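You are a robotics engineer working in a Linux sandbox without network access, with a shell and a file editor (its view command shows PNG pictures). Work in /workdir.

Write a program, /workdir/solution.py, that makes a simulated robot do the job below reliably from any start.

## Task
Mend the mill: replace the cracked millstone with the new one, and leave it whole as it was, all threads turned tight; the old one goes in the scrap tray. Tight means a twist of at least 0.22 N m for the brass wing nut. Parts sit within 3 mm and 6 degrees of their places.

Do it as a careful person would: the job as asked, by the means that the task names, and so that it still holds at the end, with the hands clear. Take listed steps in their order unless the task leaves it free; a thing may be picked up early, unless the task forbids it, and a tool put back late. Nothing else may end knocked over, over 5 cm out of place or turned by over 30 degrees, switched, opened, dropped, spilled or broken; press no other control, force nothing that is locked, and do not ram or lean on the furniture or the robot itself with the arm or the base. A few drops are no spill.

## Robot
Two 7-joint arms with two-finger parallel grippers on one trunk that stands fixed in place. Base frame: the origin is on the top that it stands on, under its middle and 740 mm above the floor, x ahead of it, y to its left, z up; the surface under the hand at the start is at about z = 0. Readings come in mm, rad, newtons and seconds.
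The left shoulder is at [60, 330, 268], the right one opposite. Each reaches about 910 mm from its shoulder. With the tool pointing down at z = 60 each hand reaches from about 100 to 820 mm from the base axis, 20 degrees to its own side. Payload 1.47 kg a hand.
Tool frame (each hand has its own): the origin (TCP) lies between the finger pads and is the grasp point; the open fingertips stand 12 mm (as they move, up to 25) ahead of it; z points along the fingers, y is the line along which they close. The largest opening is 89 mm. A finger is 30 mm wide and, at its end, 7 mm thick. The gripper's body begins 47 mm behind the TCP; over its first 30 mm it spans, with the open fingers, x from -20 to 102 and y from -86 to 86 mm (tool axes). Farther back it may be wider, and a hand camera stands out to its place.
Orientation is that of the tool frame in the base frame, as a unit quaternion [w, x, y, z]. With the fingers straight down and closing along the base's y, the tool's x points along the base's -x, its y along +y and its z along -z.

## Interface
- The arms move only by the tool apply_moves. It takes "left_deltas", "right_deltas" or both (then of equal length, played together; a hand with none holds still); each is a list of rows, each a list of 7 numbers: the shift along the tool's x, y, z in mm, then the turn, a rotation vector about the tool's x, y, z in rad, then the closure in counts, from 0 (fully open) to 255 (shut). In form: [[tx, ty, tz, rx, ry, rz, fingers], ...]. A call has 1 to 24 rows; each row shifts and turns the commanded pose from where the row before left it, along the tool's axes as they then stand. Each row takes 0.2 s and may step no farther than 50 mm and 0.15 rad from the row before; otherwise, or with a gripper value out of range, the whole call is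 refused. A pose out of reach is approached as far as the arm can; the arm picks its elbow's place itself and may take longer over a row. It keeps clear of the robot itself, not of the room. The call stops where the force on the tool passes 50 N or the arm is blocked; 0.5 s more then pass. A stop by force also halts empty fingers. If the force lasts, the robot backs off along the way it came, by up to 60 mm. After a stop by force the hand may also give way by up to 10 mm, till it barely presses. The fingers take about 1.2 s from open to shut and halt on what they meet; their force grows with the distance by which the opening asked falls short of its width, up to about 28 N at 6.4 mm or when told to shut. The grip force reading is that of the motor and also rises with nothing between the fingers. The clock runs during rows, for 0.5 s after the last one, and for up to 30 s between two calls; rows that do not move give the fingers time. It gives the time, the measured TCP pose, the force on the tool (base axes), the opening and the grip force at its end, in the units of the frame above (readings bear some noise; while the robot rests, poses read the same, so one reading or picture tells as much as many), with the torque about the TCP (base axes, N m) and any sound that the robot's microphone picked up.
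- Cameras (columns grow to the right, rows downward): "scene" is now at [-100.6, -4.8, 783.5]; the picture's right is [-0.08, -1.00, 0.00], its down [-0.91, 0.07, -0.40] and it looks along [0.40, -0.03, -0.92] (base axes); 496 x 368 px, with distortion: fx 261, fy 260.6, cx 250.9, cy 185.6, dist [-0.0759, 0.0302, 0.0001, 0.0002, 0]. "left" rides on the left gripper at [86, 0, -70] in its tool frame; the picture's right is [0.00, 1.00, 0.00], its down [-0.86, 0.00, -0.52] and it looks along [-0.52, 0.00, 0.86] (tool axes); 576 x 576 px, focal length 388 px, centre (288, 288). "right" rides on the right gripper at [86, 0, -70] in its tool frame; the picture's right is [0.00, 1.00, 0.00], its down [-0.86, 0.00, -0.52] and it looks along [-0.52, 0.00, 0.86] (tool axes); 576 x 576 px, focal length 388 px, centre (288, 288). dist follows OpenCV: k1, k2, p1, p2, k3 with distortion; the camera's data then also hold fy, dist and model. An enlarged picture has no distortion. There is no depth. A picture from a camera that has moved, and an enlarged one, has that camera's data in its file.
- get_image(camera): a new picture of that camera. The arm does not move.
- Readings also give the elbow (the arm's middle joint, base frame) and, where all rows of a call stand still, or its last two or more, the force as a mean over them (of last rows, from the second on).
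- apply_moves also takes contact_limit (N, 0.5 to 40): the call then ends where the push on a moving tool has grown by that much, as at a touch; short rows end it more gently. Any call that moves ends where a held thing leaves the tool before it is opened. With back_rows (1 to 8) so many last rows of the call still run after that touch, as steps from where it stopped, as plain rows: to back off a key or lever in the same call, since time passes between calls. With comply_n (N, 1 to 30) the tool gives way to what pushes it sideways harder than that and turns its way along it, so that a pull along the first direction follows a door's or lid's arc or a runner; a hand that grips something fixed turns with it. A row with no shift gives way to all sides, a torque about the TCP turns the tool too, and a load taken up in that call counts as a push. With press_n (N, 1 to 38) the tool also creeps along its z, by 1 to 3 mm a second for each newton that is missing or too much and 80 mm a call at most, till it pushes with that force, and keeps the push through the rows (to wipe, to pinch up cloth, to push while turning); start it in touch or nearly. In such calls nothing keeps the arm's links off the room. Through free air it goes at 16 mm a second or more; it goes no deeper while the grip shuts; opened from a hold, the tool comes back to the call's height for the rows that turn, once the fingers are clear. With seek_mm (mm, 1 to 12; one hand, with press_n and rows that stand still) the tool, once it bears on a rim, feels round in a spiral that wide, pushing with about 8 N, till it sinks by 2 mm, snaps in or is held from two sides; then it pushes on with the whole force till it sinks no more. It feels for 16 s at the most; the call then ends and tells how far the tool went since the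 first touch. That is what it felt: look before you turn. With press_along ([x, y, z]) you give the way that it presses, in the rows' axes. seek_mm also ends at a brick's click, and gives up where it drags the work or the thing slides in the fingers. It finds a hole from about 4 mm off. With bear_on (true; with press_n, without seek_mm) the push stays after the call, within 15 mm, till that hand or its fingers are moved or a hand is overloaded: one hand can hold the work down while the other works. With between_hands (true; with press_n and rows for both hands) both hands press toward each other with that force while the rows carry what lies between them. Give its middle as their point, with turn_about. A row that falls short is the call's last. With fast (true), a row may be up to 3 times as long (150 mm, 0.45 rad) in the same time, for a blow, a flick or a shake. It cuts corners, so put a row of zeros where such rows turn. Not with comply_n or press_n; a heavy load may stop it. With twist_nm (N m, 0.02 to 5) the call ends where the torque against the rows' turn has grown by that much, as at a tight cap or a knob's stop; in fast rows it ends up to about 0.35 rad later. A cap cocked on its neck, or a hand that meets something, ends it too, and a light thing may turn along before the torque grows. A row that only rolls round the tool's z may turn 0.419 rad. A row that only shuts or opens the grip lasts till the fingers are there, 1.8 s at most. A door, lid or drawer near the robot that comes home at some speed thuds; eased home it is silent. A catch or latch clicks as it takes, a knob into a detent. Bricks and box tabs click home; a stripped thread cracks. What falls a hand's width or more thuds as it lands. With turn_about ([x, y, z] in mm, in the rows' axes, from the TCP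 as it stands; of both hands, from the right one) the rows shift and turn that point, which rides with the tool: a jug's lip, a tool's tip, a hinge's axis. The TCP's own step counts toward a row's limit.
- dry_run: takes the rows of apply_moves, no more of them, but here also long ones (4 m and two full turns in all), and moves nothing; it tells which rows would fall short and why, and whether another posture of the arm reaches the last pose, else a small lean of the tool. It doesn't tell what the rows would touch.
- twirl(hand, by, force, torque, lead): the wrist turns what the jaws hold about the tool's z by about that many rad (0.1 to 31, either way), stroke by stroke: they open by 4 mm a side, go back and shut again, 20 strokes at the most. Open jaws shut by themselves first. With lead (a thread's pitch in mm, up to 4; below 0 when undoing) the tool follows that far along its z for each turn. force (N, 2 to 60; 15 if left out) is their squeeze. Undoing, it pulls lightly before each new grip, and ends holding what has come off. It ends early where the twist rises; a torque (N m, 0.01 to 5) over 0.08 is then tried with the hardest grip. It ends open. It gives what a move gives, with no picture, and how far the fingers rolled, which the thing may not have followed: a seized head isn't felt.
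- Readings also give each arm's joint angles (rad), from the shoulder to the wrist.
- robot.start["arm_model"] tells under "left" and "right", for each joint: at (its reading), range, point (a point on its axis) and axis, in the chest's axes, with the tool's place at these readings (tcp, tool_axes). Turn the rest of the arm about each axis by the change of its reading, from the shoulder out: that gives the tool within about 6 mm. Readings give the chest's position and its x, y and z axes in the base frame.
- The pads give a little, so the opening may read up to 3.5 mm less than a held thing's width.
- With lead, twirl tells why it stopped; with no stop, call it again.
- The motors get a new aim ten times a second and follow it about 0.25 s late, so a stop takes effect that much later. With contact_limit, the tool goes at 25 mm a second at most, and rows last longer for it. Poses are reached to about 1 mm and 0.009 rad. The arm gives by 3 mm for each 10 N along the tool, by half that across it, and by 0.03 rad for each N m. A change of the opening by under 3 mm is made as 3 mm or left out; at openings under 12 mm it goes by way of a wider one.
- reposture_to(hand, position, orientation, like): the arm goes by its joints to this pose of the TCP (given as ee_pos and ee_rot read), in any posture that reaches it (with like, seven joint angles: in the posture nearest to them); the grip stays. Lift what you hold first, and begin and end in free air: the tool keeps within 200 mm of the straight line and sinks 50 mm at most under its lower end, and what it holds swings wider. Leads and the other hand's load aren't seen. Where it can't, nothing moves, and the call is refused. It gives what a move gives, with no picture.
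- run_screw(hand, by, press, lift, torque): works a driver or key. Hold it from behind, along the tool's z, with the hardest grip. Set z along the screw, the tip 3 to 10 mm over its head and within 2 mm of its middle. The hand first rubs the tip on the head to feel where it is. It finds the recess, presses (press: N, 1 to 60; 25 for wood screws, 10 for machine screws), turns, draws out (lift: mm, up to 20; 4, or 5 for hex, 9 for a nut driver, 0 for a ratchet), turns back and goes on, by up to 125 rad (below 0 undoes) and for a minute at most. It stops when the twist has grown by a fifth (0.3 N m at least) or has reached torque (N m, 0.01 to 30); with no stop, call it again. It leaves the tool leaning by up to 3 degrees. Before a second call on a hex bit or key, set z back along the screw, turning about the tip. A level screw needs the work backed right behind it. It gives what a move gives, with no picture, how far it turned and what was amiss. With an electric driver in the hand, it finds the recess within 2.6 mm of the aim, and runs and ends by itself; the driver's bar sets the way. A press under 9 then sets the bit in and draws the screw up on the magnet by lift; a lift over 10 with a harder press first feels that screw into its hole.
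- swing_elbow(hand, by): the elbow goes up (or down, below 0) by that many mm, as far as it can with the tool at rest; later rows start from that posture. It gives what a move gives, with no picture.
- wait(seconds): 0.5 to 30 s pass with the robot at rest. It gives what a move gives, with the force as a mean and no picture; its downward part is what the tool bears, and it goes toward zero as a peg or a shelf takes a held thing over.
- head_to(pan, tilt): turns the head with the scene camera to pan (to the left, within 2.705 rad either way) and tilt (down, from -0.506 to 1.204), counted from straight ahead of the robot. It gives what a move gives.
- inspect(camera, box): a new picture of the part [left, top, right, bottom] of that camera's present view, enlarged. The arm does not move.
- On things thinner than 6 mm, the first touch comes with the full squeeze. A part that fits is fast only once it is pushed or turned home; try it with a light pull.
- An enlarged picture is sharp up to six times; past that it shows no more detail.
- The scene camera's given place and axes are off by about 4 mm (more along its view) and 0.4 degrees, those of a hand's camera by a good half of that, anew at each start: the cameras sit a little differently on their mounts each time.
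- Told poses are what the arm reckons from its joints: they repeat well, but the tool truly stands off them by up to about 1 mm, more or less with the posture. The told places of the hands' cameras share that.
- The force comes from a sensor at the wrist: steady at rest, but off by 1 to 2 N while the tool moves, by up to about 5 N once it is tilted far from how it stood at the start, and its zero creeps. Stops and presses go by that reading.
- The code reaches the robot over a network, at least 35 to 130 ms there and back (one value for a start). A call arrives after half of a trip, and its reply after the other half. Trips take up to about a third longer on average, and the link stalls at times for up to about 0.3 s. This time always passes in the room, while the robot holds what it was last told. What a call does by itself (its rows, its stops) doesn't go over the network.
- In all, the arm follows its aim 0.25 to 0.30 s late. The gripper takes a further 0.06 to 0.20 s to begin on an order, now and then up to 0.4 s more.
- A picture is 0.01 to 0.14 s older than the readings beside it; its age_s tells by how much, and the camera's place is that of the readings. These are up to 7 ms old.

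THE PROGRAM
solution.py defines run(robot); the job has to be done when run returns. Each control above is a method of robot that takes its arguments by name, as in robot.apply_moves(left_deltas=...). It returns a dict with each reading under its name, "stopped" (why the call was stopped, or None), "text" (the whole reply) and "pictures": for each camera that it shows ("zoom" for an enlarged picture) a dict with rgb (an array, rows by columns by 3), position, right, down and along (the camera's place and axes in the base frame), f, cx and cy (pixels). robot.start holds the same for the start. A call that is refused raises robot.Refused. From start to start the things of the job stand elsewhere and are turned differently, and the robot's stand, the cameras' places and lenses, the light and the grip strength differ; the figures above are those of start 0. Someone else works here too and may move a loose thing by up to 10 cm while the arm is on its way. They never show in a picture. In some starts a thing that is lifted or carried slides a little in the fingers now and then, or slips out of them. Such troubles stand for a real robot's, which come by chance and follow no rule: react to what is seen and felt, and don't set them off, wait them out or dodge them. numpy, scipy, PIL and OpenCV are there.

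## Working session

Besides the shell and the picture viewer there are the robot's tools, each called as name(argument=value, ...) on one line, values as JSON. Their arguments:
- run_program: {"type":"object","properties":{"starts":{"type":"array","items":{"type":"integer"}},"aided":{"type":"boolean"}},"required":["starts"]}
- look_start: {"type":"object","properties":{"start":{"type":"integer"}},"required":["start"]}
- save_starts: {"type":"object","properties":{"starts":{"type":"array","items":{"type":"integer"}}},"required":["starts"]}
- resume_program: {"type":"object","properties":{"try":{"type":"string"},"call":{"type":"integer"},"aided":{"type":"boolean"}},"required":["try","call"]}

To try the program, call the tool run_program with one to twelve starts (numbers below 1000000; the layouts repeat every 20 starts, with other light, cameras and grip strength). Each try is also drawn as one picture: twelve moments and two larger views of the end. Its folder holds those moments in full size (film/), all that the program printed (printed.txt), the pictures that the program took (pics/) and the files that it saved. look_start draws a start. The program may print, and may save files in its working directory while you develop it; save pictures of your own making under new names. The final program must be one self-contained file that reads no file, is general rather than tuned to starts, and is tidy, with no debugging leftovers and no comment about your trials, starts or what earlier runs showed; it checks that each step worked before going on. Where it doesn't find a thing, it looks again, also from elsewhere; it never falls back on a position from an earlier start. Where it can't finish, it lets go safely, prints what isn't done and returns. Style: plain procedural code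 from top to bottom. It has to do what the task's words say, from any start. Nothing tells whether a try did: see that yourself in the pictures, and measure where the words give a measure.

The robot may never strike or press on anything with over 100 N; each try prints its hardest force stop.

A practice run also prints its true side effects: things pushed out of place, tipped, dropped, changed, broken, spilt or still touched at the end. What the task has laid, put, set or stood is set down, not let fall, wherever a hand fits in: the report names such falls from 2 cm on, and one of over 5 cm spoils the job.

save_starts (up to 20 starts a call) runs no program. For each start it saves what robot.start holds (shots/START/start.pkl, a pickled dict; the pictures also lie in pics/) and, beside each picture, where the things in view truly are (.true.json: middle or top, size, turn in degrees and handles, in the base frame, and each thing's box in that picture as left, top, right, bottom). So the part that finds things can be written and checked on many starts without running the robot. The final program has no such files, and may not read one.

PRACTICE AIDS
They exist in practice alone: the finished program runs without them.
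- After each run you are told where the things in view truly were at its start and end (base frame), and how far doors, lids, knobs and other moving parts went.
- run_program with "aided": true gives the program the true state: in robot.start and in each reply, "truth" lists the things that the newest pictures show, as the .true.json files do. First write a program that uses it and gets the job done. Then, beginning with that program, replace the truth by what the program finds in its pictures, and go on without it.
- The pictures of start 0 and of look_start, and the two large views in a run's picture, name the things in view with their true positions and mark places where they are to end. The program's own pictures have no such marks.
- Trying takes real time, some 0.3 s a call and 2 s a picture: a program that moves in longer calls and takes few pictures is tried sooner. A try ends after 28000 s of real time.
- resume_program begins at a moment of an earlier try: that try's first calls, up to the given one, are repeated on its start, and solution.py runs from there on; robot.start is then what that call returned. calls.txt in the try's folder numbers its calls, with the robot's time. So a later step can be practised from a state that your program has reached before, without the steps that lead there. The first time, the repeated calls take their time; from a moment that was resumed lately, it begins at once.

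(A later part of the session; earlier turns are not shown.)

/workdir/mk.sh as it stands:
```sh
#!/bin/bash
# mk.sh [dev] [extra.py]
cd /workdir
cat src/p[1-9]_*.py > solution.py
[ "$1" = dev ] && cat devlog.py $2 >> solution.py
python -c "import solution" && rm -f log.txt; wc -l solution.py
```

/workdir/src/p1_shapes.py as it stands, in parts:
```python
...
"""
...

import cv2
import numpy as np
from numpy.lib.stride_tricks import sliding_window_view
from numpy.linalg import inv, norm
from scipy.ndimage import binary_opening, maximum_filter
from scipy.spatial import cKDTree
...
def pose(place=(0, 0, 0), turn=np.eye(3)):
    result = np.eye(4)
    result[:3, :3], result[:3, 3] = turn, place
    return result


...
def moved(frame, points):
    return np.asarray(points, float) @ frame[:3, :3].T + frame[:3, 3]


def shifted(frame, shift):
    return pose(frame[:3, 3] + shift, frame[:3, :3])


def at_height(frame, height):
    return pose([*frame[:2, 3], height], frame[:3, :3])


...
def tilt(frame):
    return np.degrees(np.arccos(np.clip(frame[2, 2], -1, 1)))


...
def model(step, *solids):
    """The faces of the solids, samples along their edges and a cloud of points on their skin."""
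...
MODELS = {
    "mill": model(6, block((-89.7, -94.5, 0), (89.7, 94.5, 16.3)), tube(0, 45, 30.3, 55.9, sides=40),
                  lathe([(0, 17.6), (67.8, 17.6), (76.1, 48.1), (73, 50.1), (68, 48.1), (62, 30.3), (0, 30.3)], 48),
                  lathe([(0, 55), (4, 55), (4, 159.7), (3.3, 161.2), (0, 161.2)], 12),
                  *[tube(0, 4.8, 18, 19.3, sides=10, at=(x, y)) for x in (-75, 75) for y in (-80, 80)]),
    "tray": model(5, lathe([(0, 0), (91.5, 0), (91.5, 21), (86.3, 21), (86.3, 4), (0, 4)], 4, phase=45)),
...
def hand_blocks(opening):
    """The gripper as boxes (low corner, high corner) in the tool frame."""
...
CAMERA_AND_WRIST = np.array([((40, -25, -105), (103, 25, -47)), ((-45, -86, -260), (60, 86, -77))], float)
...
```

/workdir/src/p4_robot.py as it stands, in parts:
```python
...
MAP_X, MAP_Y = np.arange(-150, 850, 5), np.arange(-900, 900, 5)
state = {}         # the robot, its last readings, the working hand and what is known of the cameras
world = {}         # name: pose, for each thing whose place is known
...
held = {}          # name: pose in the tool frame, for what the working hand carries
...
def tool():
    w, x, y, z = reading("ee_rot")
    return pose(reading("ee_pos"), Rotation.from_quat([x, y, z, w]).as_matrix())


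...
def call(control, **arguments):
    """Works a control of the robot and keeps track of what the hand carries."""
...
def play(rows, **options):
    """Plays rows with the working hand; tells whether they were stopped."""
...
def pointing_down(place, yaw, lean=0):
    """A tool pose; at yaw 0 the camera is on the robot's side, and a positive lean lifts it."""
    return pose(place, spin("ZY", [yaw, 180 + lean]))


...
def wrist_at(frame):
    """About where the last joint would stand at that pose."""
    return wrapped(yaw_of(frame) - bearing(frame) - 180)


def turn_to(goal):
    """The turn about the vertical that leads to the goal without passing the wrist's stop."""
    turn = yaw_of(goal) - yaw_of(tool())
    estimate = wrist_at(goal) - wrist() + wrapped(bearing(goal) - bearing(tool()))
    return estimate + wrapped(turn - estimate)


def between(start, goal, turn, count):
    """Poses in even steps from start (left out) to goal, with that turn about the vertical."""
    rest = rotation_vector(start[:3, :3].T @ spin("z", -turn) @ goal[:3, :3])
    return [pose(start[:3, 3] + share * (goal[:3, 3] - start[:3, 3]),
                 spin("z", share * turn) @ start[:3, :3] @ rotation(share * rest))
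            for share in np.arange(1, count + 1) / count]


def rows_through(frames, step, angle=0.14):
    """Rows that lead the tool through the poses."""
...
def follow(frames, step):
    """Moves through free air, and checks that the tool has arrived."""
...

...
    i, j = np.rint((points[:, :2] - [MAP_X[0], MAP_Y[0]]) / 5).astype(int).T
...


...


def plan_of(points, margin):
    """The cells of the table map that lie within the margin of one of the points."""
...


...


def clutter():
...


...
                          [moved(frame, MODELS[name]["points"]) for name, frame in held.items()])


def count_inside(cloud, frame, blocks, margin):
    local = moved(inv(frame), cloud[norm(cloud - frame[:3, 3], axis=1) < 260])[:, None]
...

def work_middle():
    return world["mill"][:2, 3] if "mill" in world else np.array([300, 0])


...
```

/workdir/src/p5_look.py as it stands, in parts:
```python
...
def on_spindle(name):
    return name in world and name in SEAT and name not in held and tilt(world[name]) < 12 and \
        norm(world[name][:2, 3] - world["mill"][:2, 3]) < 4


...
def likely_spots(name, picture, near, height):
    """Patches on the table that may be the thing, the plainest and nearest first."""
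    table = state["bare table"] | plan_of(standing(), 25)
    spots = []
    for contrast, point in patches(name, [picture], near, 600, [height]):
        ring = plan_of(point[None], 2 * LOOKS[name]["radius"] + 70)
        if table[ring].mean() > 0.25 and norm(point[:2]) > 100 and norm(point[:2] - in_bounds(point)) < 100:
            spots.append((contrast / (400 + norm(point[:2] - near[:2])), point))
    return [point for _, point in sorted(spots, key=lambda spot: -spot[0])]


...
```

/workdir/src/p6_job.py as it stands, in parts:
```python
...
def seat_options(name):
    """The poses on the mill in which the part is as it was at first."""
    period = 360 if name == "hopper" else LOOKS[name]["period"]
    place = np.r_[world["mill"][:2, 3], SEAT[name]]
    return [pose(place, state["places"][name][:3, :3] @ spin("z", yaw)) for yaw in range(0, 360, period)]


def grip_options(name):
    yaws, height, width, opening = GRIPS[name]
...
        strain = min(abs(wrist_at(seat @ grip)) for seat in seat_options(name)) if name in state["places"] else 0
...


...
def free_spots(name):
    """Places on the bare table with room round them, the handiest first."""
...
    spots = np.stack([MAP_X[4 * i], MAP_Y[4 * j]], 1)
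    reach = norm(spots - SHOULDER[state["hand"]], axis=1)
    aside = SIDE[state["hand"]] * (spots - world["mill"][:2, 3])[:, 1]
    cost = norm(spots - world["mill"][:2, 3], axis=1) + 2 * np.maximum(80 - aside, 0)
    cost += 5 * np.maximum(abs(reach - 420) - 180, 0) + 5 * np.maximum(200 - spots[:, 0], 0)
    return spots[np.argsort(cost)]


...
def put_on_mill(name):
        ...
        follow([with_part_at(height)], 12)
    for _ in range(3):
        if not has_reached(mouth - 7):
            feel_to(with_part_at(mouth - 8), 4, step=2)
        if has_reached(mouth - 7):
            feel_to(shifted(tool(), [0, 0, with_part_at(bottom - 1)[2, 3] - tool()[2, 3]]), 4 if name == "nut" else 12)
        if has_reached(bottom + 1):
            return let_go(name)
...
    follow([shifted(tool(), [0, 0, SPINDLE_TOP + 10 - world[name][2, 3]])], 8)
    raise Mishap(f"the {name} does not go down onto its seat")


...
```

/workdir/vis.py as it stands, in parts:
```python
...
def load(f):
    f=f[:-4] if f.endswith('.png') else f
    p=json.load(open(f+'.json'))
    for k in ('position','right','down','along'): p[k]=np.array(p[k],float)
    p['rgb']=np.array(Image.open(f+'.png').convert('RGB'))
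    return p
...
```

run_program(starts=[0])

```text
start 0: the program ran to its end; ended at 44 s after 438 calls; force stops 0; side effects: none; picture: runs/016_start0/film.png
truly, at the start (base frame, mm): new millstone middle [130.0, -194.0, 24.0], turned 179.0 degrees; mill crank middle [280.0, 55.0, 109.0], turned -90.0 degrees; mill hopper middle [280.0, 60.0, 124.0], turned -90.0 degrees; brass wing nut middle [280.0, 60.0, 155.0], turned -90.0 degrees; cracked millstone middle [280.0, 60.0, 80.0], turned -90.0 degrees; scrap tray top [250.0, 270.0, 4.0], turned -90.0 degrees; scrap tray middle [250.0, 270.0, 11.0], turned -90.0 degrees; corn mill leaflet middle [500.0, -77.0, 133.0], turned -101.0 degrees
truly, at the end (base frame, mm): new millstone middle [130.0, -194.0, 24.0], turned 179.0 degrees; mill crank middle [280.0, 55.0, 109.0], turned -90.0 degrees; mill hopper middle [280.0, 60.0, 124.0], turned -90.0 degrees; brass wing nut middle [280.0, 60.0, 155.0], turned -90.0 degrees; cracked millstone middle [280.0, 60.0, 80.0], turned -90.0 degrees; scrap tray top [250.0, 270.0, 4.0], turned -90.0 degrees; canning jar middle [470.0, 660.0, 63.0], turned -104.0 degrees; canning jar middle [650.0, 460.0, 84.0], turned -76.0 degrees; canning jar middle [610.0, 580.0, 63.0], turned -90.0 degrees; corn mill leaflet middle [500.0, -77.0, 133.0], turned -101.0 degrees
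```

```bash
cd /workdir && cat runs/016_start0/log.txt
```

```text
    7 #0    at [-1.2 -0.7 -0.3] tool (378.8 -340.7 419.7) yaw -182.1 wr 3 w 88.8 F [-0.1, 0.1, -0.2] Tz 0.00
   14 #0    at [0.3 0.  0.1] tool (380.3 460.0 420.1) yaw -157.7 wr 9 w 88.8 F [0.1, 0.0, -0.1] Tz -0.01
30 13 left hand would fall short: row 11, 12, 13 (row 11: the arm would meet the other arm; short by 42.0 mm and 0.175 rad; no clear posture reaches the last pose from here; it does with the tool turned by [-0.227, -0.122, 0.0] rad about the base axes)
90 13 left hand would fall short: row 12, 13 (row 12: the arm would meet the other arm; short by 26.0 mm and 0.07 rad; no clear posture reaches the last pose from here; it does with the tool turned by [-0.262, 0.0, 0.0] rad about the base axes)
150 13 left hand would fall short: row 11, 12, 13 (row 11: the arm would meet the other arm; short by 6.0 mm and 0.0 rad; no clear posture reaches the last pose from here; it does with the tool turned by [-0.244, -0.07, 0.0] rad about the base axes)
210 13 left hand would fall short: row 11, 12, 13 (row 11: the arm would meet the other arm; short by 14.0 mm and 0.0 rad; no clear posture reaches the last pose from here; it does with the tool turned by [-0.227, -0.122, 0.0] rad about the base axes)
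270 13 left hand would fall short: row 11, 12, 13 (row 11: the arm would meet the other arm; short by 8.0 mm and 0.017 rad; no clear posture reaches the last pose from here; it does with the tool turned by [0.0, 0.262, 0.0] rad about the base axes)
330 13 left hand would fall short: row 11, 12, 13 (row 11: the arm would meet the other arm; short by 7.0 mm and 0.035 rad; no clear posture reaches the last pose from here; it does with the tool turned by [-0.227, 0.14, 0.0] rad about the base axes)
left (130, -194) 0    .   .   .   .   .   .   .   .   .   .   .   .   .   .   .   .   .   .   .   .   .   .   .   .
left (130, -194) 20    .   .   .   .   .   .   . 105   .   .   .   .   .   .   .   .   .   .   .   .   .   .   . 345
left (130, -194) -20    .   .   .   .   .   .   .   .   .   .   . 165   . 195 210 225 240 255   . 285   .   .   .   .
left (150, -230) 0    .   .   .   .   .   .   .   .   .   .   .   .   .   .   .   .   .   .   .   .   .   .   .   .
left (150, -230) 20    .   .   .   .   .   .   .   .   .   .   .   .   .   .   .   .   .   .   .   .   .   .   .   .
left (150, -230) -20    .   .   .   .   .   .   .   .   .   .   .   . 180 195 210   .   . 255   .   .   .   .   .   .
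left (180, -200) 0    .   .   .   .  60  75  90 105 120 135 150 165 180 195 210 225 240 255 270 285 300 315 330 345
left (180, -200) 20    .   .   .   .  60  75  90 105 120 135   .   .   .   .   .   .   .   .   . 285 300 315 330 345
left (180, -200) -20    .   .   .   .   .   .   . 105 120 135 150 165 180 195 210 225 240 255 270 285 300 315   .   .
30 13 right hand would fall short: row 13 (row 13: joint 2, 4 at its end (1 is at the shoulder); short by 21.0 mm and 0.0 rad; another posture of the arm reaches the last pose)
90 13 right hand would fall short: row 12, 13 (row 12: the arm would meet the robot's body; short by 70.0 mm and 0.0 rad; no clear posture reaches the last pose from here; it does with the tool turned by [-0.262, 0.0, 0.0] rad about the base axes)
150 13 right hand would fall short: row 12, 13 (row 12: the arm would meet the robot's body; short by 12.0 mm and 0.0 rad; another posture of the arm reaches the last pose)
210 13 right hand would fall short: row 13 (row 13: joint 2, 4 at its end (1 is at the shoulder); short by 21.0 mm and 0.0 rad; another posture of the arm reaches the last pose)
270 13 right hand would fall short: row 13 (row 13: joint 2, 4 at its end (1 is at the shoulder); short by 21.0 mm and 0.0 rad; another posture of the arm reaches the last pose)
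330 13 right hand would fall short: row 12, 13 (row 12: the arm would meet the robot's body; short by 13.0 mm and 0.017 rad; another posture of the arm reaches the last pose)
right (130, -194) 0    .   .   .   .   .   .   .   .   .   .   .   .   .   .   .   .   .   .   .   .   .   .   .   .
right (130, -194) 20    0  15  30  45  60  75  90 105 120 135 150   .   .   .   .   .   .   .   .   .   .   .   . 345
right (130, -194) -20    .   .   .   .   .   .   .   .   .   .   . 165 180 195 210 225 240 255 270 285 300 315 330   .
right (150, -230) 0    .   .   .   .   .   .   .   .   .   .   .   .   .   .   .   .   .   .   .   .   .   .   .   .
right (150, -230) 20    0  15   .   .   .   .  90 105 120   .   .   .   .   .   .   .   .   .   .   .   .   .   .   .
right (150, -230) -20    .   .   .   .   .   .   .   .   .   .   .   . 180 195 210 225 240 255 270 285 300   .   .   .
right (180, -200) 0    0  15  30   .   .   .  90 105 120 135 150 165 180 195 210 225 240 255 270 285 300 315 330 345
right (180, -200) 20    0  15  30  45  60  75  90 105 120 135 150   .   .   .   .   .   .   .   .   .   . 315 330 345
right (180, -200) -20    .   .   .   .   .   .   .   .   . 135 150 165 180 195 210 225 240 255 270 285 300 315 330   .
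```

```bash
cd /workdir
python - <<'E'
def sub(f,a,b):
    s=open(f).read(); assert s.count(a)==1,(f,a,s.count(a)); open(f,'w').write(s.replace(a,b))
f='src/p4_robot.py'
s=open(f).read()
a=s.index('def plan_of');b=s.index('def work_middle')
s=s[:a]+'''def cells(points):
    """The cells of the table map under the points."""
    i, j = np.rint((points[:, :2] - [MAP_X[0], MAP_Y[0]]) / 5).astype(int).T
    return np.clip(i, 0, len(MAP_X) - 1), np.clip(j, 0, len(MAP_Y) - 1)


def distances(mask):
    """How far each cell of the table map is from the mask."""
    return 5 * np.minimum(cv2.distanceTransform((~mask).astype(np.uint8), cv2.DIST_L2, 5), 999)


def plan_of(points, margin):
    """The cells of the table map that lie within the margin of one of the points."""
    mask = np.zeros_like(state["bare table"])
    mask[cells(points)] = True
    return distances(mask) < margin


def standing():
    """Points on the skins of all known things that are not being carried."""
    skins = [moved(frame, MODELS[name]["skin"]) for name, frame in world.items() if name not in held]
    return np.concatenate([np.zeros((0, 3)), *skins])


def clutter():
    """A height map of the things that have no model. One stands wherever no picture has shown the
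    bare table, and the wider it is, the taller it is taken to be."""
    unknown = ~binary_opening(state["bare table"], np.ones((4, 4))) & ~plan_of(standing(), 30)
    unknown = binary_opening(unknown, np.ones((7, 7)))
    return unknown * np.minimum(3.6 * maximum_filter(distances(~unknown), 31), 270)


def bulk(blocks):
    """Points, in the tool frame, that fill out the blocks, the wrist and the load."""
    shares = np.stack(np.meshgrid(*[np.linspace(0, 1, 6)] * 3), -1).reshape(-1, 3)
    return np.concatenate([low + shares * (high - low) for low, high in [*blocks, *CAMERA_AND_WRIST]] +
                          [moved(frame, MODELS[name]["points"]) for name, frame in held.items()])


def count_inside(cloud, frame, blocks, margin):
    local = moved(inv(frame), cloud[norm(cloud - frame[:3, 3], axis=1) < 260])[:, None]
    return ((local > blocks[:, 0] - margin) & (local < blocks[:, 1] + margin)).all(2).any(1).sum()


def route(goal):
    """Poses that lead up, across and to a place straight over the goal, as low as is safe."""
    start, turn = tool(), turn_to(goal)
    distance = norm(goal[:2, 3] - start[:2, 3])
    count = int(max(distance / 20, abs(turn) / 7.5, abs(tilt(goal) - tilt(start)) / 7.5)) + 1
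    frames = [start] + between(start, goal, turn, count)
    heights, solid = clutter(), standing()
    np.maximum.at(heights, cells(solid), solid[:, 2])
    heights = np.maximum(maximum_filter(heights, 9) + 12, 45 if held else 110)
    points = bulk([*hand_blocks(20), *hand_blocks(88)])
    needs = [frame[2, 3] + (heights[cells(at)] - at[:, 2]).max() for frame in frames for at in [moved(frame, points)]]
    needs[-1] = max(needs[-1], goal[2, 3])
    if not held:
        needs[0] = max(needs[0], start[2, 3])
    along = np.linspace(0, distance, len(frames))
    levels = (np.array(needs) - (1.5 if held else 0.7) * abs(along[:, None] - along)).max(1)
    return [at_height(frame, level) for frame, level in zip(frames, levels)] + [at_height(goal, needs[-1])]


def in_reach(frames):
    picks = np.unique(np.r_[np.linspace(0, len(frames) - 1, 12).astype(int), max(len(frames) - 2, 0)])
    rows = [[*row, 0] for row in np.array(rows_through([frames[i] for i in picks], 2000, 3)).tolist()]
    return "every row is in reach" in call("dry_run", **{state["hand"] + "_deltas": rows})["text"]


def travel(goal):
    follow(route(goal), 28 if held else 45)


def best_pose(options, blocks):
    """Of the (cost, tool pose, note) options, the cheapest that is clear of things and within reach."""
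    solid, loose = standing(), maximum_filter(clutter(), 7)
    tree, ranked = cKDTree(solid[solid[:, 2] > 25]), []
    for cost, frame, note in options:
        shape = np.concatenate([blocks(note), CAMERA_AND_WRIST])
        points = moved(frame, bulk(blocks(note)))
        way_in = [frame @ pose([0, 0, -back]) for back in (0, 20, 40)]
        if points[:, 2].min() < -3 or any(count_inside(solid, stage, shape, -1.5) for stage in way_in):
            continue
        cost += 0.1 * min(count_inside(solid, frame, shape[-3:], 10), 50)
        cost += 100 * np.mean(loose[cells(points)] > np.maximum(points[:, 2], 0))
        for name, part in held.items():
            cost += 20 * np.mean(tree.query(moved(frame @ part, MODELS[name]["points"]))[0] < 7)
        strain = abs(wrist_at(frame))
        ranked.append((cost + (strain / 150) ** 2 + max(0, strain - 140) / 5, frame, note))
    for _, frame, note in sorted(ranked, key=lambda option: option[0])[:30]:
        if in_reach(route(frame) + [shifted(frame, [0, 0, -6])]):
            return frame, note
    return None, None


'''+s[b:]
open(f,'w').write(s)
sub('src/p1_shapes.py','import maximum_filter','import binary_opening, maximum_filter')
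sub('src/p5_look.py','plan_of(skins(world), 25)','plan_of(standing(), 25)')
f='src/p6_job.py'
sub(f,'''    taken = np.concatenate([skins(set(world) - set(held)), clutter()])
    room = 150 if "crank" in held else 120 if name.endswith("stone") else 90
    i, j = np.nonzero(~plan_of(taken, room)[::4, ::4])
''','''    room = 140 if "crank" in held else 110 if name.endswith("stone") else 85
    i, j = np.nonzero(distances(plan_of(standing(), 5) | (clutter() > 0))[::4, ::4] > room)
''')
sub(f,'''    for yaw in yaws:
        grip = pointing_down([0, 0, height], yaw)
        strain = min(abs(wrist_at(seat @ grip)) for seat in seat_options(name)) if name in state["places"] else 0
        yield max(0, strain - 135) / 3, world[name] @ grip, (grip, width, opening)
''','''    for yaw, lean in itertools.product(yaws, (0,) if on_spindle(name) else (0, -20, 20)):
        grip = pointing_down([0, 0, height - 10], yaw, lean) @ pose([0, 0, -10])
        strain = min(abs(wrist_at(seat @ grip)) for seat in seat_options(name)) if name in state["places"] else 0
        yield max(0, strain - 135) / 3 + abs(lean) / 4, world[name] @ grip, (grip, width, opening)
''')
sub('src/p1_shapes.py','import cv2\n','import itertools\n\nimport cv2\n')
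sub(f,'''play(np.zeros((2, 6)), press_n=6, seek_mm=4)''','''play(np.zeros((2, 6)), press_n=6, seek_mm=4, press_along=(-tool()[2, :3]).tolist())''')
E
grep -n "skins(" src/*.py; ./mk.sh dev
```

```text
1362 solution.py
```

run_program(starts=[0,2], aided=true)

```text
start 0: the program ran to its end; ended at 550 s after 340 calls; force stops 0; side effects: none; picture: runs/017_start0/film.png
truly, at the start (base frame, mm): new millstone middle [130.0, -194.0, 24.0], turned 179.0 degrees; mill crank middle [280.0, 55.0, 109.0], turned -90.0 degrees; mill hopper middle [280.0, 60.0, 124.0], turned -90.0 degrees; brass wing nut middle [280.0, 60.0, 155.0], turned -90.0 degrees; cracked millstone middle [280.0, 60.0, 80.0], turned -90.0 degrees; scrap tray top [250.0, 270.0, 4.0], turned -90.0 degrees; scrap tray middle [250.0, 270.0, 11.0], turned -90.0 degrees; corn mill leaflet middle [500.0, -77.0, 133.0], turned -101.0 degrees
truly, at the end (base frame, mm): new millstone middle [280.0, 60.0, 80.0], turned 92.0 degrees; mill crank middle [280.0, 55.0, 109.0], turned -89.0 degrees; mill hopper middle [280.0, 60.0, 124.0], turned -92.0 degrees; brass wing nut middle [280.0, 60.0, 155.0], turned 59.0 degrees; cracked millstone middle [254.0, 270.0, 28.0], turned -91.0 degrees; scrap tray top [250.0, 270.0, 4.0], turned -90.0 degrees; canning jar middle [470.0, 660.0, 63.0], turned -104.0 degrees; canning jar middle [650.0, 460.0, 84.0], turned -76.0 degrees; canning jar middle [610.0, 580.0, 63.0], turned -90.0 degrees; corn mill leaflet middle [500.0, -77.0, 133.0], turned -101.0 degrees
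The mill is mended and the cracked stone is in the scrap tray.
real 1241 cpu 16

start 2: the program ran to its end; ended at 572 s after 356 calls; force stops 0; side effects: none; picture: runs/017_start2/film.png
truly, at the start (base frame, mm): new millstone middle [331.0, -303.0, 24.0], turned -38.0 degrees; mill crank middle [330.0, -45.0, 109.0], turned -90.0 degrees; mill hopper middle [330.0, -40.0, 124.0], turned -90.0 degrees; brass wing nut middle [330.0, -40.0, 155.0], turned -90.0 degrees; cracked millstone middle [330.0, -40.0, 80.0], turned -90.0 degrees; scrap tray top [300.0, 170.0, 4.0], turned -90.0 degrees; scrap tray middle [300.0, 170.0, 11.0], turned -90.0 degrees; corn mill leaflet middle [577.0, -253.0, 133.0], turned -100.0 degrees
truly, at the end (base frame, mm): new millstone middle [330.0, -39.0, 80.0], turned -30.0 degrees; mill crank middle [330.0, -45.0, 109.0], turned -89.0 degrees; mill hopper middle [330.0, -40.0, 124.0], turned -89.0 degrees; brass wing nut middle [330.0, -40.0, 155.0], turned -123.0 degrees; cracked millstone middle [300.0, 171.0, 28.0], turned -91.0 degrees; scrap tray top [300.0, 170.0, 4.0], turned -90.0 degrees; canning jar middle [520.0, 560.0, 63.0], turned -104.0 degrees; corn mill leaflet middle [577.0, -253.0, 133.0], turned -100.0 degrees
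Trying again: the hand did not get where it was sent.
Trying again: the new stone is not yet as it should be.
The mill is mended and the cracked stone is in the scrap tray.
real 1283 cpu 18
```

```bash
cd /workdir && cp solution.py good_017.py; awk '/LETGO old stone/{f=1} f' runs/017_start2/log.txt | grep -v "text: inspect" | cut -c1-150 | head -135
```

```text
  242 #146 LETGO old stone
  250 #149    at [ 3.2 -0.2  1.1] tool (336.9 -311.9 136.1) yaw -247.3 wr 7 w 55.8 F [0.1, -0.2, -0.6] Tz 0.01
  250 #150    conv new stone 1 (331.6 -303.5 0.0) yaw -7.5 tilt 0.0 a 0.76 k 0.87 True err [ 0.6 -0.5  0. ] true yaw 52 tilt 0
  250 #150    conv new stone 1 (331.6 -303.5 0.0) yaw -7.5 tilt 0.0 a 0.76 k 0.87 True err [ 0.6 -0.5  0. ] true yaw 52 tilt 0
  252 #151    at [-0.3 -0.   0.7] tool (331.3 -303.5 102.7) yaw -247.8 wr 8 w 55.8 F [-0.1, -0.6, -0.6] Tz 0.00
  254 #152    feel [ 331.6 -303.5   57. ] 7  tool (331.6 -304.0 56.3) yaw -247.3 wr 9 w 55.8 F [0.0, -0.8, -0.5] Tz 0.00
  254 #153    conv new stone 1 (332.2 -303.3 0.0) yaw 52.6 tilt 0.0 a 0.64 k 0.82 True err [ 1.2 -0.3 -0. ] true yaw 52 tilt 0
  254 #153    conv new stone 1 (332.2 -303.3 0.0) yaw 52.6 tilt 0.0 a 0.64 k 0.82 True err [ 1.2 -0.3 -0. ] true yaw 52 tilt 0
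  256 #154    feel [ 332.2 -303.3   57. ] 7  tool (332.5 -303.2 56.8) yaw -247.3 wr 9 w 55.8 F [-0.6, -0.5, -0.4] Tz 0.00
  257 #155    closed new stone tool (332.2 -302.4 56.5) yaw -247.3 wr 9 w 27.9 F [-2.1, -0.3, 0.1] Tz -0.04
  259 #156    at [ 0.3 -0.7 -0.2] tool (332.5 -303.1 86.3) yaw -247.3 wr 8 w 27.9 F [0.1, -0.4, -5.2] Tz 0.00
  259 #156 TAKEN new stone left
  268 #161    !! follow Mishap the hand did not get where it was sent tool (328.3 -36.4 193.0) yaw -239.7 wr -6 w 27.9 F [0.5, -10.4, -0.4] Tz 0.00
  268 #162 RECOVER
  272 #166    at [-0.3  1.4 -2. ] tool (329.7 -38.4 204.3) yaw -239.9 wr -6 w 27.9 F [-5.6, 5.6, -7.6] Tz -0.01
  272 #167    mill (330.3 -40.9 0.0) yaw 0.2 tilt 0.0
  272 #167    conv new stone 1 (331.3 -41.2 153.7) yaw 0.8 tilt 0.6 a 0.71 k 0.93 True err [ 0.6 -1.2 -0.3] true yaw 60 tilt 1
  272 #167    load new stone [ 3.9  0.1 50.5] 0.8 -60.7
  275 #169    at [ 0.1  0.8 -0.8] tool (328.3 -37.3 219.8) yaw -240.3 wr -7 w 27.9 F [-0.4, -0.1, -5.0] Tz 0.00
  276 #170    at [-0.3 -0.5  0.7] tool (327.9 -38.6 217.3) yaw -240.9 wr -7 w 27.9 F [-0.5, 0.2, -4.9] Tz 0.00
  277 #171    at [-0.  -0.2 -0.9] tool (328.2 -38.3 213.2) yaw -240.6 wr -7 w 27.9 F [-0.6, -0.3, -4.8] Tz 0.01
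  278 #172    feel [328.2 -38.1 204.6] 4  tool (328.3 -38.0 204.6) yaw -240.6 wr -7 w 27.9 F [-0.3, -0.3, -5.0] Tz 0.01
  283 #173    feel [328.3 -38.  116.5] 12  tool (328.8 -37.0 116.1) yaw -240.7 wr -3 w 27.9 F [-1.4, -2.4, -5.1] Tz 0.00
  286 #175    at [ 0.6  0.3 -0.3] tool (329.4 -36.2 186.7) yaw -240.7 wr -6 w 55.8 F [-0.3, -0.5, -0.5] Tz 0.01
  286 #176    conv new stone 1 (331.0 -42.2 66.0) yaw -2.5 tilt 0.7 a 0.36 k 0.69 True err [ 1.3 -2.4 10. ] true yaw 59 tilt 0
  286 #176 LETGO new stone
  290 #178 RECOVER
  292 #180    at [-0.6  0.3  0.3] tool (331.1 -42.3 198.8) yaw -242.8 wr -9 w 55.8 F [-0.6, -0.5, -0.4] Tz 0.01
  292 #181    conv new stone 1 (330.4 -40.8 57.8) yaw -1.2 tilt 0.6 a 0.54 k 0.79 True err [ 0.6 -0.9  1.8] true yaw 59 tilt 0
  294 #182    at [ 0.5  0.1 -0.1] tool (331.9 -40.9 159.7) yaw -241.5 wr -7 w 55.8 F [0.0, -0.2, -0.7] Tz 0.00
  296 #183    feel [331.  -40.9 114.8] 7  tool (331.1 -41.1 115.0) yaw -240.9 wr -4 w 55.8 F [-0.4, -1.3, 0.0] Tz 0.01
  296 #184    conv new stone 1 (330.8 -41.2 55.9) yaw 0.5 tilt 0.2 a 0.66 k 0.80 True err [ 0.9 -1.2 -0.1] true yaw 59 tilt 0
  297 #185    feel [331.  -41.2 112.9] 7  tool (331.3 -41.5 115.0) yaw -239.7 wr -2 w 55.8 F [-0.8, 0.3, 3.8] Tz -0.04
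  299 #186    closed new stone tool (331.5 -41.6 115.0) yaw -239.7 wr -2 w 27.9 F [-1.7, 1.0, 3.1] Tz -0.01
  302 #187    at [ 0.  -0.1 -2.2] tool (331.5 -41.7 226.9) yaw -239.7 wr -7 w 27.9 F [-0.2, -0.5, -5.2] Tz 0.00
  302 #187 TAKEN new stone left
  304 #189    at [ 0.1  0.7 -0. ] tool (330.9 -40.6 208.9) yaw -239.7 wr -6 w 27.9 F [-0.3, -0.2, -4.7] Tz 0.01
  304 #190    mill (330.2 -40.9 0.0) yaw 0.2 tilt 0.0
  304 #190    conv new stone 1 (330.9 -40.2 149.7) yaw 0.5 tilt 0.4 a 0.68 k 0.94 True err [ 0.8 -1.1 -0.3] true yaw 60 tilt 0
  304 #190    load new stone [-0.4  0.  59.2] 0.3 -60.3
  305 #191    at [-0.5  0.1 -0.2] tool (329.9 -41.5 229.0) yaw -240.2 wr -7 w 27.9 F [-0.7, -0.3, -4.6] Tz 0.01
  306 #192    at [ 0.2 -0.5 -0.8] tool (330.6 -42.1 224.4) yaw -240.3 wr -7 w 27.9 F [-0.3, -0.2, -4.9] Tz 0.01
  307 #193    at [ 0.2 -0.5  0.2] tool (330.6 -42.1 222.9) yaw -239.7 wr -6 w 27.9 F [-0.4, -0.4, -4.7] Tz 0.02
  309 #194    feel [330.4 -41.6 213.2] 4  tool (330.4 -41.2 213.9) yaw -240.3 wr -6 w 27.9 F [0.1, -0.1, -5.0] Tz 0.01
  314 #195    feel [330.4 -41.2 116.5] 12  tool (330.4 -40.9 116.1) yaw -240.3 wr -2 w 27.9 F [0.0, -1.0, -4.8] Tz 0.01
  317 #197    at [0.2 0.5 0.7] tool (330.6 -40.4 186.3) yaw -240.3 wr -6 w 55.8 F [-0.4, -0.3, -0.2] Tz 0.01
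  317 #198    conv new stone 1 (330.1 -39.9 55.5) yaw -0.4 tilt 0.4 a 0.79 k 0.89 True err [ 0.2 -1.  -0.5] true yaw 60 tilt 0
  317 #198 LETGO new stone
  321 #200    at [-0.4 -0.2 -1.2] tool (300.7 169.3 133.8) yaw -240.3 wr -33 w 61.5 F [-0.7, -0.7, -0.3] Tz 0.01
  321 #201    conv crank 1 (301.3 169.2 31.4) yaw -0.7 tilt 0.0 a 0.50 k 0.61 True err [ 1.2 -1.1  3.4] true yaw -1 tilt 0
  321 #201    conv crank 1 (301.3 169.2 31.4) yaw -0.7 tilt 0.0 a 0.50 k 0.61 True err [ 1.2 -1.1  3.4] true yaw -1 tilt 0
  323 #202    at [-0.4 -0.2  0. ] tool (300.9 169.0 102.9) yaw -240.8 wr -33 w 61.5 F [-0.7, -0.9, -0.5] Tz 0.01
  326 #203    feel [301.3 169.2  57.9] 7  tool (301.2 169.3 58.3) yaw -240.8 wr -33 w 61.5 F [0.0, -0.5, -0.7] Tz 0.00
  326 #204    conv crank 1 (301.5 170.0 31.4) yaw -0.4 tilt 0.0 a 0.46 k 0.48 True err [ 1.5 -0.3  3.4] true yaw -1 tilt 0
  326 #204    conv crank 1 (301.5 170.0 31.4) yaw -0.4 tilt 0.0 a 0.46 k 0.48 True err [ 1.5 -0.3  3.4] true yaw -1 tilt 0
  327 #205    feel [301.5 170.   57.9] 7  tool (301.6 170.2 57.9) yaw -240.3 wr -32 w 61.5 F [-0.4, -0.3, -0.4] Tz 0.00
  329 #206    closed crank tool (301.6 170.1 58.0) yaw -240.3 wr -32 w 42.2 F [-1.0, -0.9, -0.3] Tz -0.03
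  330 #207    at [ 0.  -0.2 -0.2] tool (301.6 169.9 87.8) yaw -240.3 wr -33 w 42.2 F [-0.3, -0.4, -2.3] Tz 0.01
  330 #207 TAKEN crank left
  335 #209    at [-0.2 -0.4 -0.5] tool (330.1 -41.2 199.3) yaw -239.7 wr -6 w 42.2 F [-0.4, -0.4, -2.5] Tz 0.00
  335 #210    mill (330.1 -40.7 0.0) yaw 0.2 tilt 0.0
  335 #210    conv crank 1 (330.0 -40.3 169.1) yaw 0.4 tilt 0.5 a 0.70 k 0.63 True err [ 1.3 -0.7  0.1] true yaw 0 tilt 0
  335 #210    load crank [-0.9 -0.3 30.2] 0.7 -60.1
  337 #211    at [0.  0.3 0.3] tool (330.1 -40.3 142.5) yaw -240.3 wr -4 w 42.2 F [-0.7, -0.4, -2.3] Tz 0.01
  338 #212    at [-0.2 -0.  -0.3] tool (329.9 -40.6 137.9) yaw -240.7 wr -4 w 42.2 F [-0.3, -0.3, -2.6] Tz 0.01
  339 #213    at [ 0.5 -0.  -0.2] tool (330.6 -40.6 135.5) yaw -240.7 wr -4 w 42.2 F [-0.1, -0.3, -2.6] Tz 0.01
  340 #214    feel [330.1 -40.6 126.2] 4  tool (329.7 -40.8 126.8) yaw -240.3 wr -3 w 42.2 F [0.9, -2.1, -1.9] Tz 0.01
  342 #215    feel [329.7 -40.8 116.5] 12  tool (329.8 -40.6 115.9) yaw -240.3 wr -2 w 42.2 F [0.8, -0.4, -2.7] Tz 0.00
  345 #217    at [-0.7  0.4  0. ] tool (329.1 -40.2 185.9) yaw -240.3 wr -6 w 61.5 F [-0.5, -0.2, -0.9] Tz 0.00
  345 #218    conv crank 1 (330.8 -40.0 80.7) yaw 1.0 tilt 0.5 a 0.66 k 0.56 True err [ 0.6 -0.3  0.7] true yaw 1 tilt 0
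  345 #218 LETGO crank
  350 #220    at [ 0.5 -0.1  1.9] tool (470.5 159.1 136.9) yaw -198.8 wr 5 w 79.6 F [-0.2, -0.3, -0.4] Tz 0.00
  350 #221    conv hopper 1 (470.0 159.4 -0.3) yaw -1.8 tilt 0.0 a 0.75 k 0.92 True err [-0.  -0.6 -0.3] true yaw 0 tilt 0
  350 #221    conv hopper 1 (470.0 159.4 -0.3) yaw -1.8 tilt 0.0 a 0.75 k 0.92 True err [-0.  -0.6 -0.3] true yaw 0 tilt 0
  352 #222    at [ 0.2 -0.  -0.5] tool (470.2 159.4 85.2) yaw -198.8 wr 6 w 79.6 F [-0.5, -0.2, -0.2] Tz 0.00
  355 #223    feel [470.  159.4  40.7] 7  tool (470.1 159.6 40.9) yaw -198.6 wr 8 w 79.6 F [-0.3, -0.5, -0.3] Tz 0.02
  355 #224    conv hopper 1 (470.4 159.3 -0.3) yaw -6.5 tilt 0.0 a 0.70 k 0.89 True err [ 0.4 -0.7 -0.3] true yaw 0 tilt 0
  355 #224    conv hopper 1 (470.4 159.3 -0.3) yaw -6.5 tilt 0.0 a 0.70 k 0.89 True err [ 0.4 -0.7 -0.3] true yaw 0 tilt 0
  356 #225    feel [470.4 159.3  40.7] 7  tool (470.4 159.5 41.3) yaw -198.6 wr 8 w 79.6 F [-0.4, -0.5, -0.3] Tz 0.02
  357 #226    closed hopper tool (470.2 159.5 41.3) yaw -198.2 wr 8 w 53.0 F [-0.6, -0.4, 0.1] Tz 0.02
  359 #227    at [ 0.3 -0.8  0.2] tool (470.5 158.7 71.5) yaw -198.2 wr 6 w 53.0 F [-0.3, -0.5, -1.3] Tz 0.01
  359 #227 TAKEN hopper left
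  364 #229    at [-0.5  0.  -1.7] tool (329.4 -40.5 213.1) yaw -197.6 wr 36 w 53.0 F [-0.5, -0.2, -0.9] Tz 0.01
  364 #230    mill (330.3 -40.9 0.0) yaw 0.2 tilt 0.0
  364 #230    conv hopper 1 (329.1 -40.7 171.7) yaw -0.1 tilt 0.1 a 0.66 k 0.83 True err [ 1.1 -0.7 -0.3] true yaw 1 tilt 0
  364 #230    load hopper [-0.1  0.3 41.4] 0.3 -17.5
  365 #231    at [-0.3  0.9  0.3] tool (330.3 -39.7 211.7) yaw -197.6 wr 36 w 53.0 F [-0.6, -0.3, -0.7] Tz 0.01
  366 #232    at [ 0.5 -0.5 -0.2] tool (331.1 -41.1 207.2) yaw -197.1 wr 36 w 53.0 F [-0.4, -0.4, -1.2] Tz 0.01
  367 #233    at [-0.4 -0.3  0.2] tool (330.2 -40.9 205.1) yaw -197.1 wr 36 w 53.0 F [-0.3, -0.2, -1.2] Tz 0.01
  369 #234    feel [330.6 -40.6 195.4] 4  tool (331.1 -40.0 195.6) yaw -197.1 wr 37 w 53.0 F [-0.7, -0.4, -0.6] Tz 0.01
  372 #235    feel [331.1 -40.  144.4] 12  tool (331.4 -40.7 145.3) yaw -197.1 wr 39 w 53.0 F [-0.1, -0.3, 1.2] Tz 0.01
  375 #237    at [-0.3  0.2  0.5] tool (330.5 -40.1 214.3) yaw -197.1 wr 36 w 79.6 F [-0.8, -0.9, -0.3] Tz 0.01
  375 #238    conv hopper 1 (330.8 -40.8 104.3) yaw 0.0 tilt 0.2 a 0.78 k 0.97 True err [ 0.8 -0.8  0.3] true yaw 1 tilt 0
  375 #238 LETGO hopper
  380 #240    at [ 0.8 -0.8  0.2] tool (510.5 58.8 255.2) yaw -150.2 wr 63 w 51.7 F [0.0, -0.4, -0.7] Tz 0.01
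  380 #241    conv nut 1 (509.5 59.5 -1.1) yaw 119.1 tilt 0.0 a 0.63 k 0.74 True err [-0.5 -1.5 -1.6] true yaw 120 tilt 0
  380 #241    conv nut 1 (509.5 59.5 -1.1) yaw 119.1 tilt 0.0 a 0.63 k 0.74 True err [-0.5 -1.5 -1.6] true yaw 120 tilt 0
  382 #242    at [-1.   0.3  0.4] tool (508.5 59.8 71.3) yaw -151.0 wr 66 w 51.7 F [-0.2, -0.1, -0.1] Tz 0.01
  385 #243    feel [509.5  59.5  25.9] 7  tool (510.3 60.0 25.7) yaw -150.9 wr 68 w 51.7 F [-0.1, -0.6, -0.2] Tz 0.01
  385 #244    conv nut 1 (509.4 59.4 -1.1) yaw 120.3 tilt 0.0 a 0.64 k 0.82 True err [-0.6 -1.6 -1.6] true yaw 120 tilt 0
  385 #244    conv nut 1 (509.4 59.4 -1.1) yaw 120.3 tilt 0.0 a 0.64 k 0.82 True err [-0.6 -1.6 -1.6] true yaw 120 tilt 0
  386 #245    feel [509.4  59.4  25.9] 7  tool (508.9 59.0 26.2) yaw -149.6 wr 69 w 51.7 F [-0.4, -0.6, -0.7] Tz 0.01
  388 #246    closed nut tool (509.1 59.1 26.2) yaw -149.6 wr 69 w 16.7 F [-0.6, -0.1, -0.6] Tz 0.01
  390 #247    at [0.3 0.1 0.1] tool (509.4 59.2 56.3) yaw -149.6 wr 68 w 16.7 F [-0.3, -0.8, -0.8] Tz 0.01
  390 #247 TAKEN nut left
  396 #250    at [0.4 1.1 1.3] tool (330.5 -39.4 202.6) yaw -269.8 wr -37 w 16.7 F [-0.4, -0.4, -0.8] Tz 0.01
  396 #251    mill (330.2 -40.7 0.0) yaw 0.2 tilt 0.0
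  396 #251    conv nut 1 (330.9 -41.0 175.7) yaw -1.0 tilt 1.8 a 0.72 k 0.68 True err [ 1.   0.3 -0.8] true yaw 0 tilt 0
  396 #251    load nut [ 1.5 -0.5 26.9] 1.3 -88.8
  398 #252    at [-0.1 -0.6 -0. ] tool (329.4 -40.4 196.9) yaw -268.7 wr -33 w 16.7 F [-0.6, -0.7, -0.4] Tz 0.01
  399 #253    at [0.6 0.3 0.5] tool (330.1 -39.5 193.4) yaw -268.9 wr -34 w 16.7 F [-0.5, -0.6, -0.8] Tz 0.01
  400 #254    at [-0.5 -0.4 -0.5] tool (329.0 -40.2 189.9) yaw -268.9 wr -33 w 16.7 F [0.0, -0.5, -0.7] Tz 0.02
  402 #255    feel [329.5 -39.8 180.9] 4  tool (329.7 -39.6 180.8) yaw -268.4 wr -33 w 16.7 F [-0.4, -0.6, -0.8] Tz 0.01
  403 #256    feel [329.7 -39.6 176.9] 4 hit tool (329.9 -39.2 177.8) yaw -268.4 wr -33 w 16.7 F [-0.4, -0.2, 0.0] Tz 0.03
  406 #258    at [-0.1 -0.6  0.3] tool (329.8 -39.8 248.0) yaw -268.4 wr -35 w 52.0 F [-0.4, -0.5, -0.4] Tz 0.01
  406 #259    conv nut 1 (331.1 -40.7 151.1) yaw 1.1 tilt 0.3 a 0.70 k 0.52 True err [ 1.2 -0.7 -0.4] true yaw 1 tilt 0
  406 #259 LETGO nut
  408 #261    at [ 0.2 -0.3  0.2] tool (331.4 -41.0 253.3) yaw -269.0 wr -37 w 52.0 F [-0.3, -0.9, -0.4] Tz 0.01
  408 #262    conv nut 1 (330.7 -40.7 151.4) yaw 1.1 tilt 0.8 a 0.69 k 0.51 True err [ 0.8 -0.7 -0.1] true yaw 1 tilt 0
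  409 #263    at [-0.   0.3 -0.2] tool (331.6 -40.4 223.2) yaw -269.1 wr -36 w 52.0 F [-0.5, -0.5, -0.4] Tz 0.02
  412 #264    feel [331.  -40.7 178.4] 7  tool (331.2 -40.2 178.2) yaw -268.5 wr -35 w 52.0 F [-0.4, -0.2, -0.3] Tz 0.02
  412 #265    conv nut 1 (330.6 -40.9 151.2) yaw 2.3 tilt 0.4 a 0.72 k 0.64 True err [ 0.6 -0.8 -0.3] true yaw 1 tilt 0
  413 #266    feel [330.7 -40.8 178.2] 7  tool (330.3 -40.8 178.1) yaw -268.1 wr -34 w 52.0 F [-0.4, -0.9, -0.5] Tz 0.02
  415 #267    closed nut tool (330.1 -40.8 178.0) yaw -268.1 wr -34 w 16.7 F [-0.7, -0.8, -0.5] Tz 0.02
  421 #271    at [-0.5  0.1 -0.6] tool (329.7 -40.6 177.4) yaw -149.3 wr 85 w 52.0 F [-0.3, -0.4, -0.3] Tz 0.01
  423 #272    closed nut tool (329.5 -40.3 177.2) yaw -149.5 wr 85 w 16.7 F [-1.3, 0.9, -0.2] Tz 0.01
  433 #276    at [-0.3  0.3  0. ] tool (329.9 -40.4 177.4) yaw -149.6 wr 85 w 52.0 F [-0.7, -0.4, -0.7] Tz 0.01
  435 #277    closed nut tool (329.9 -40.3 177.4) yaw -149.6 wr 85 w 16.7 F [-1.0, 0.2, -0.7] Tz 0.01
  443 #281    at [ 0.3 -0.  -0.1] tool (330.5 -40.7 176.6) yaw -149.9 wr 85 w 52.0 F [-0.5, -0.5, -0.2] Tz 0.01
  444 #282    closed nut tool (330.0 -40.0 176.2) yaw -149.7 wr 85 w 16.7 F [-2.0, 2.0, 0.0] Tz 0.01
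  452 #286    at [ 0.8  0.8 -0.7] tool (331.0 -39.9 175.4) yaw -149.5 wr 85 w 52.0 F [-0.4, -0.6, -0.6] Tz 0.01
  454 #287    closed nut tool (330.6 -39.5 175.2) yaw -149.1 wr 85 w 16.7 F [-1.7, 1.4, -0.3] Tz 0.01
  463 #291    at [ 0.3  0.2 -0.2] tool (330.5 -40.5 175.3) yaw -149.1 wr 85 w 52.0 F [-0.4, -0.2, -0.2] Tz 0.01
  464 #292    closed nut tool (330.1 -40.0 175.2) yaw -149.1 wr 85 w 16.7 F [-1.7, 1.8, -0.2] Tz 0.01
  474 #296    at [-0.3  0.3  0.5] tool (329.9 -40.4 175.4) yaw -149.9 wr 85 w 52.0 F [-0.2, -0.5, -0.3] Tz 0.01
```

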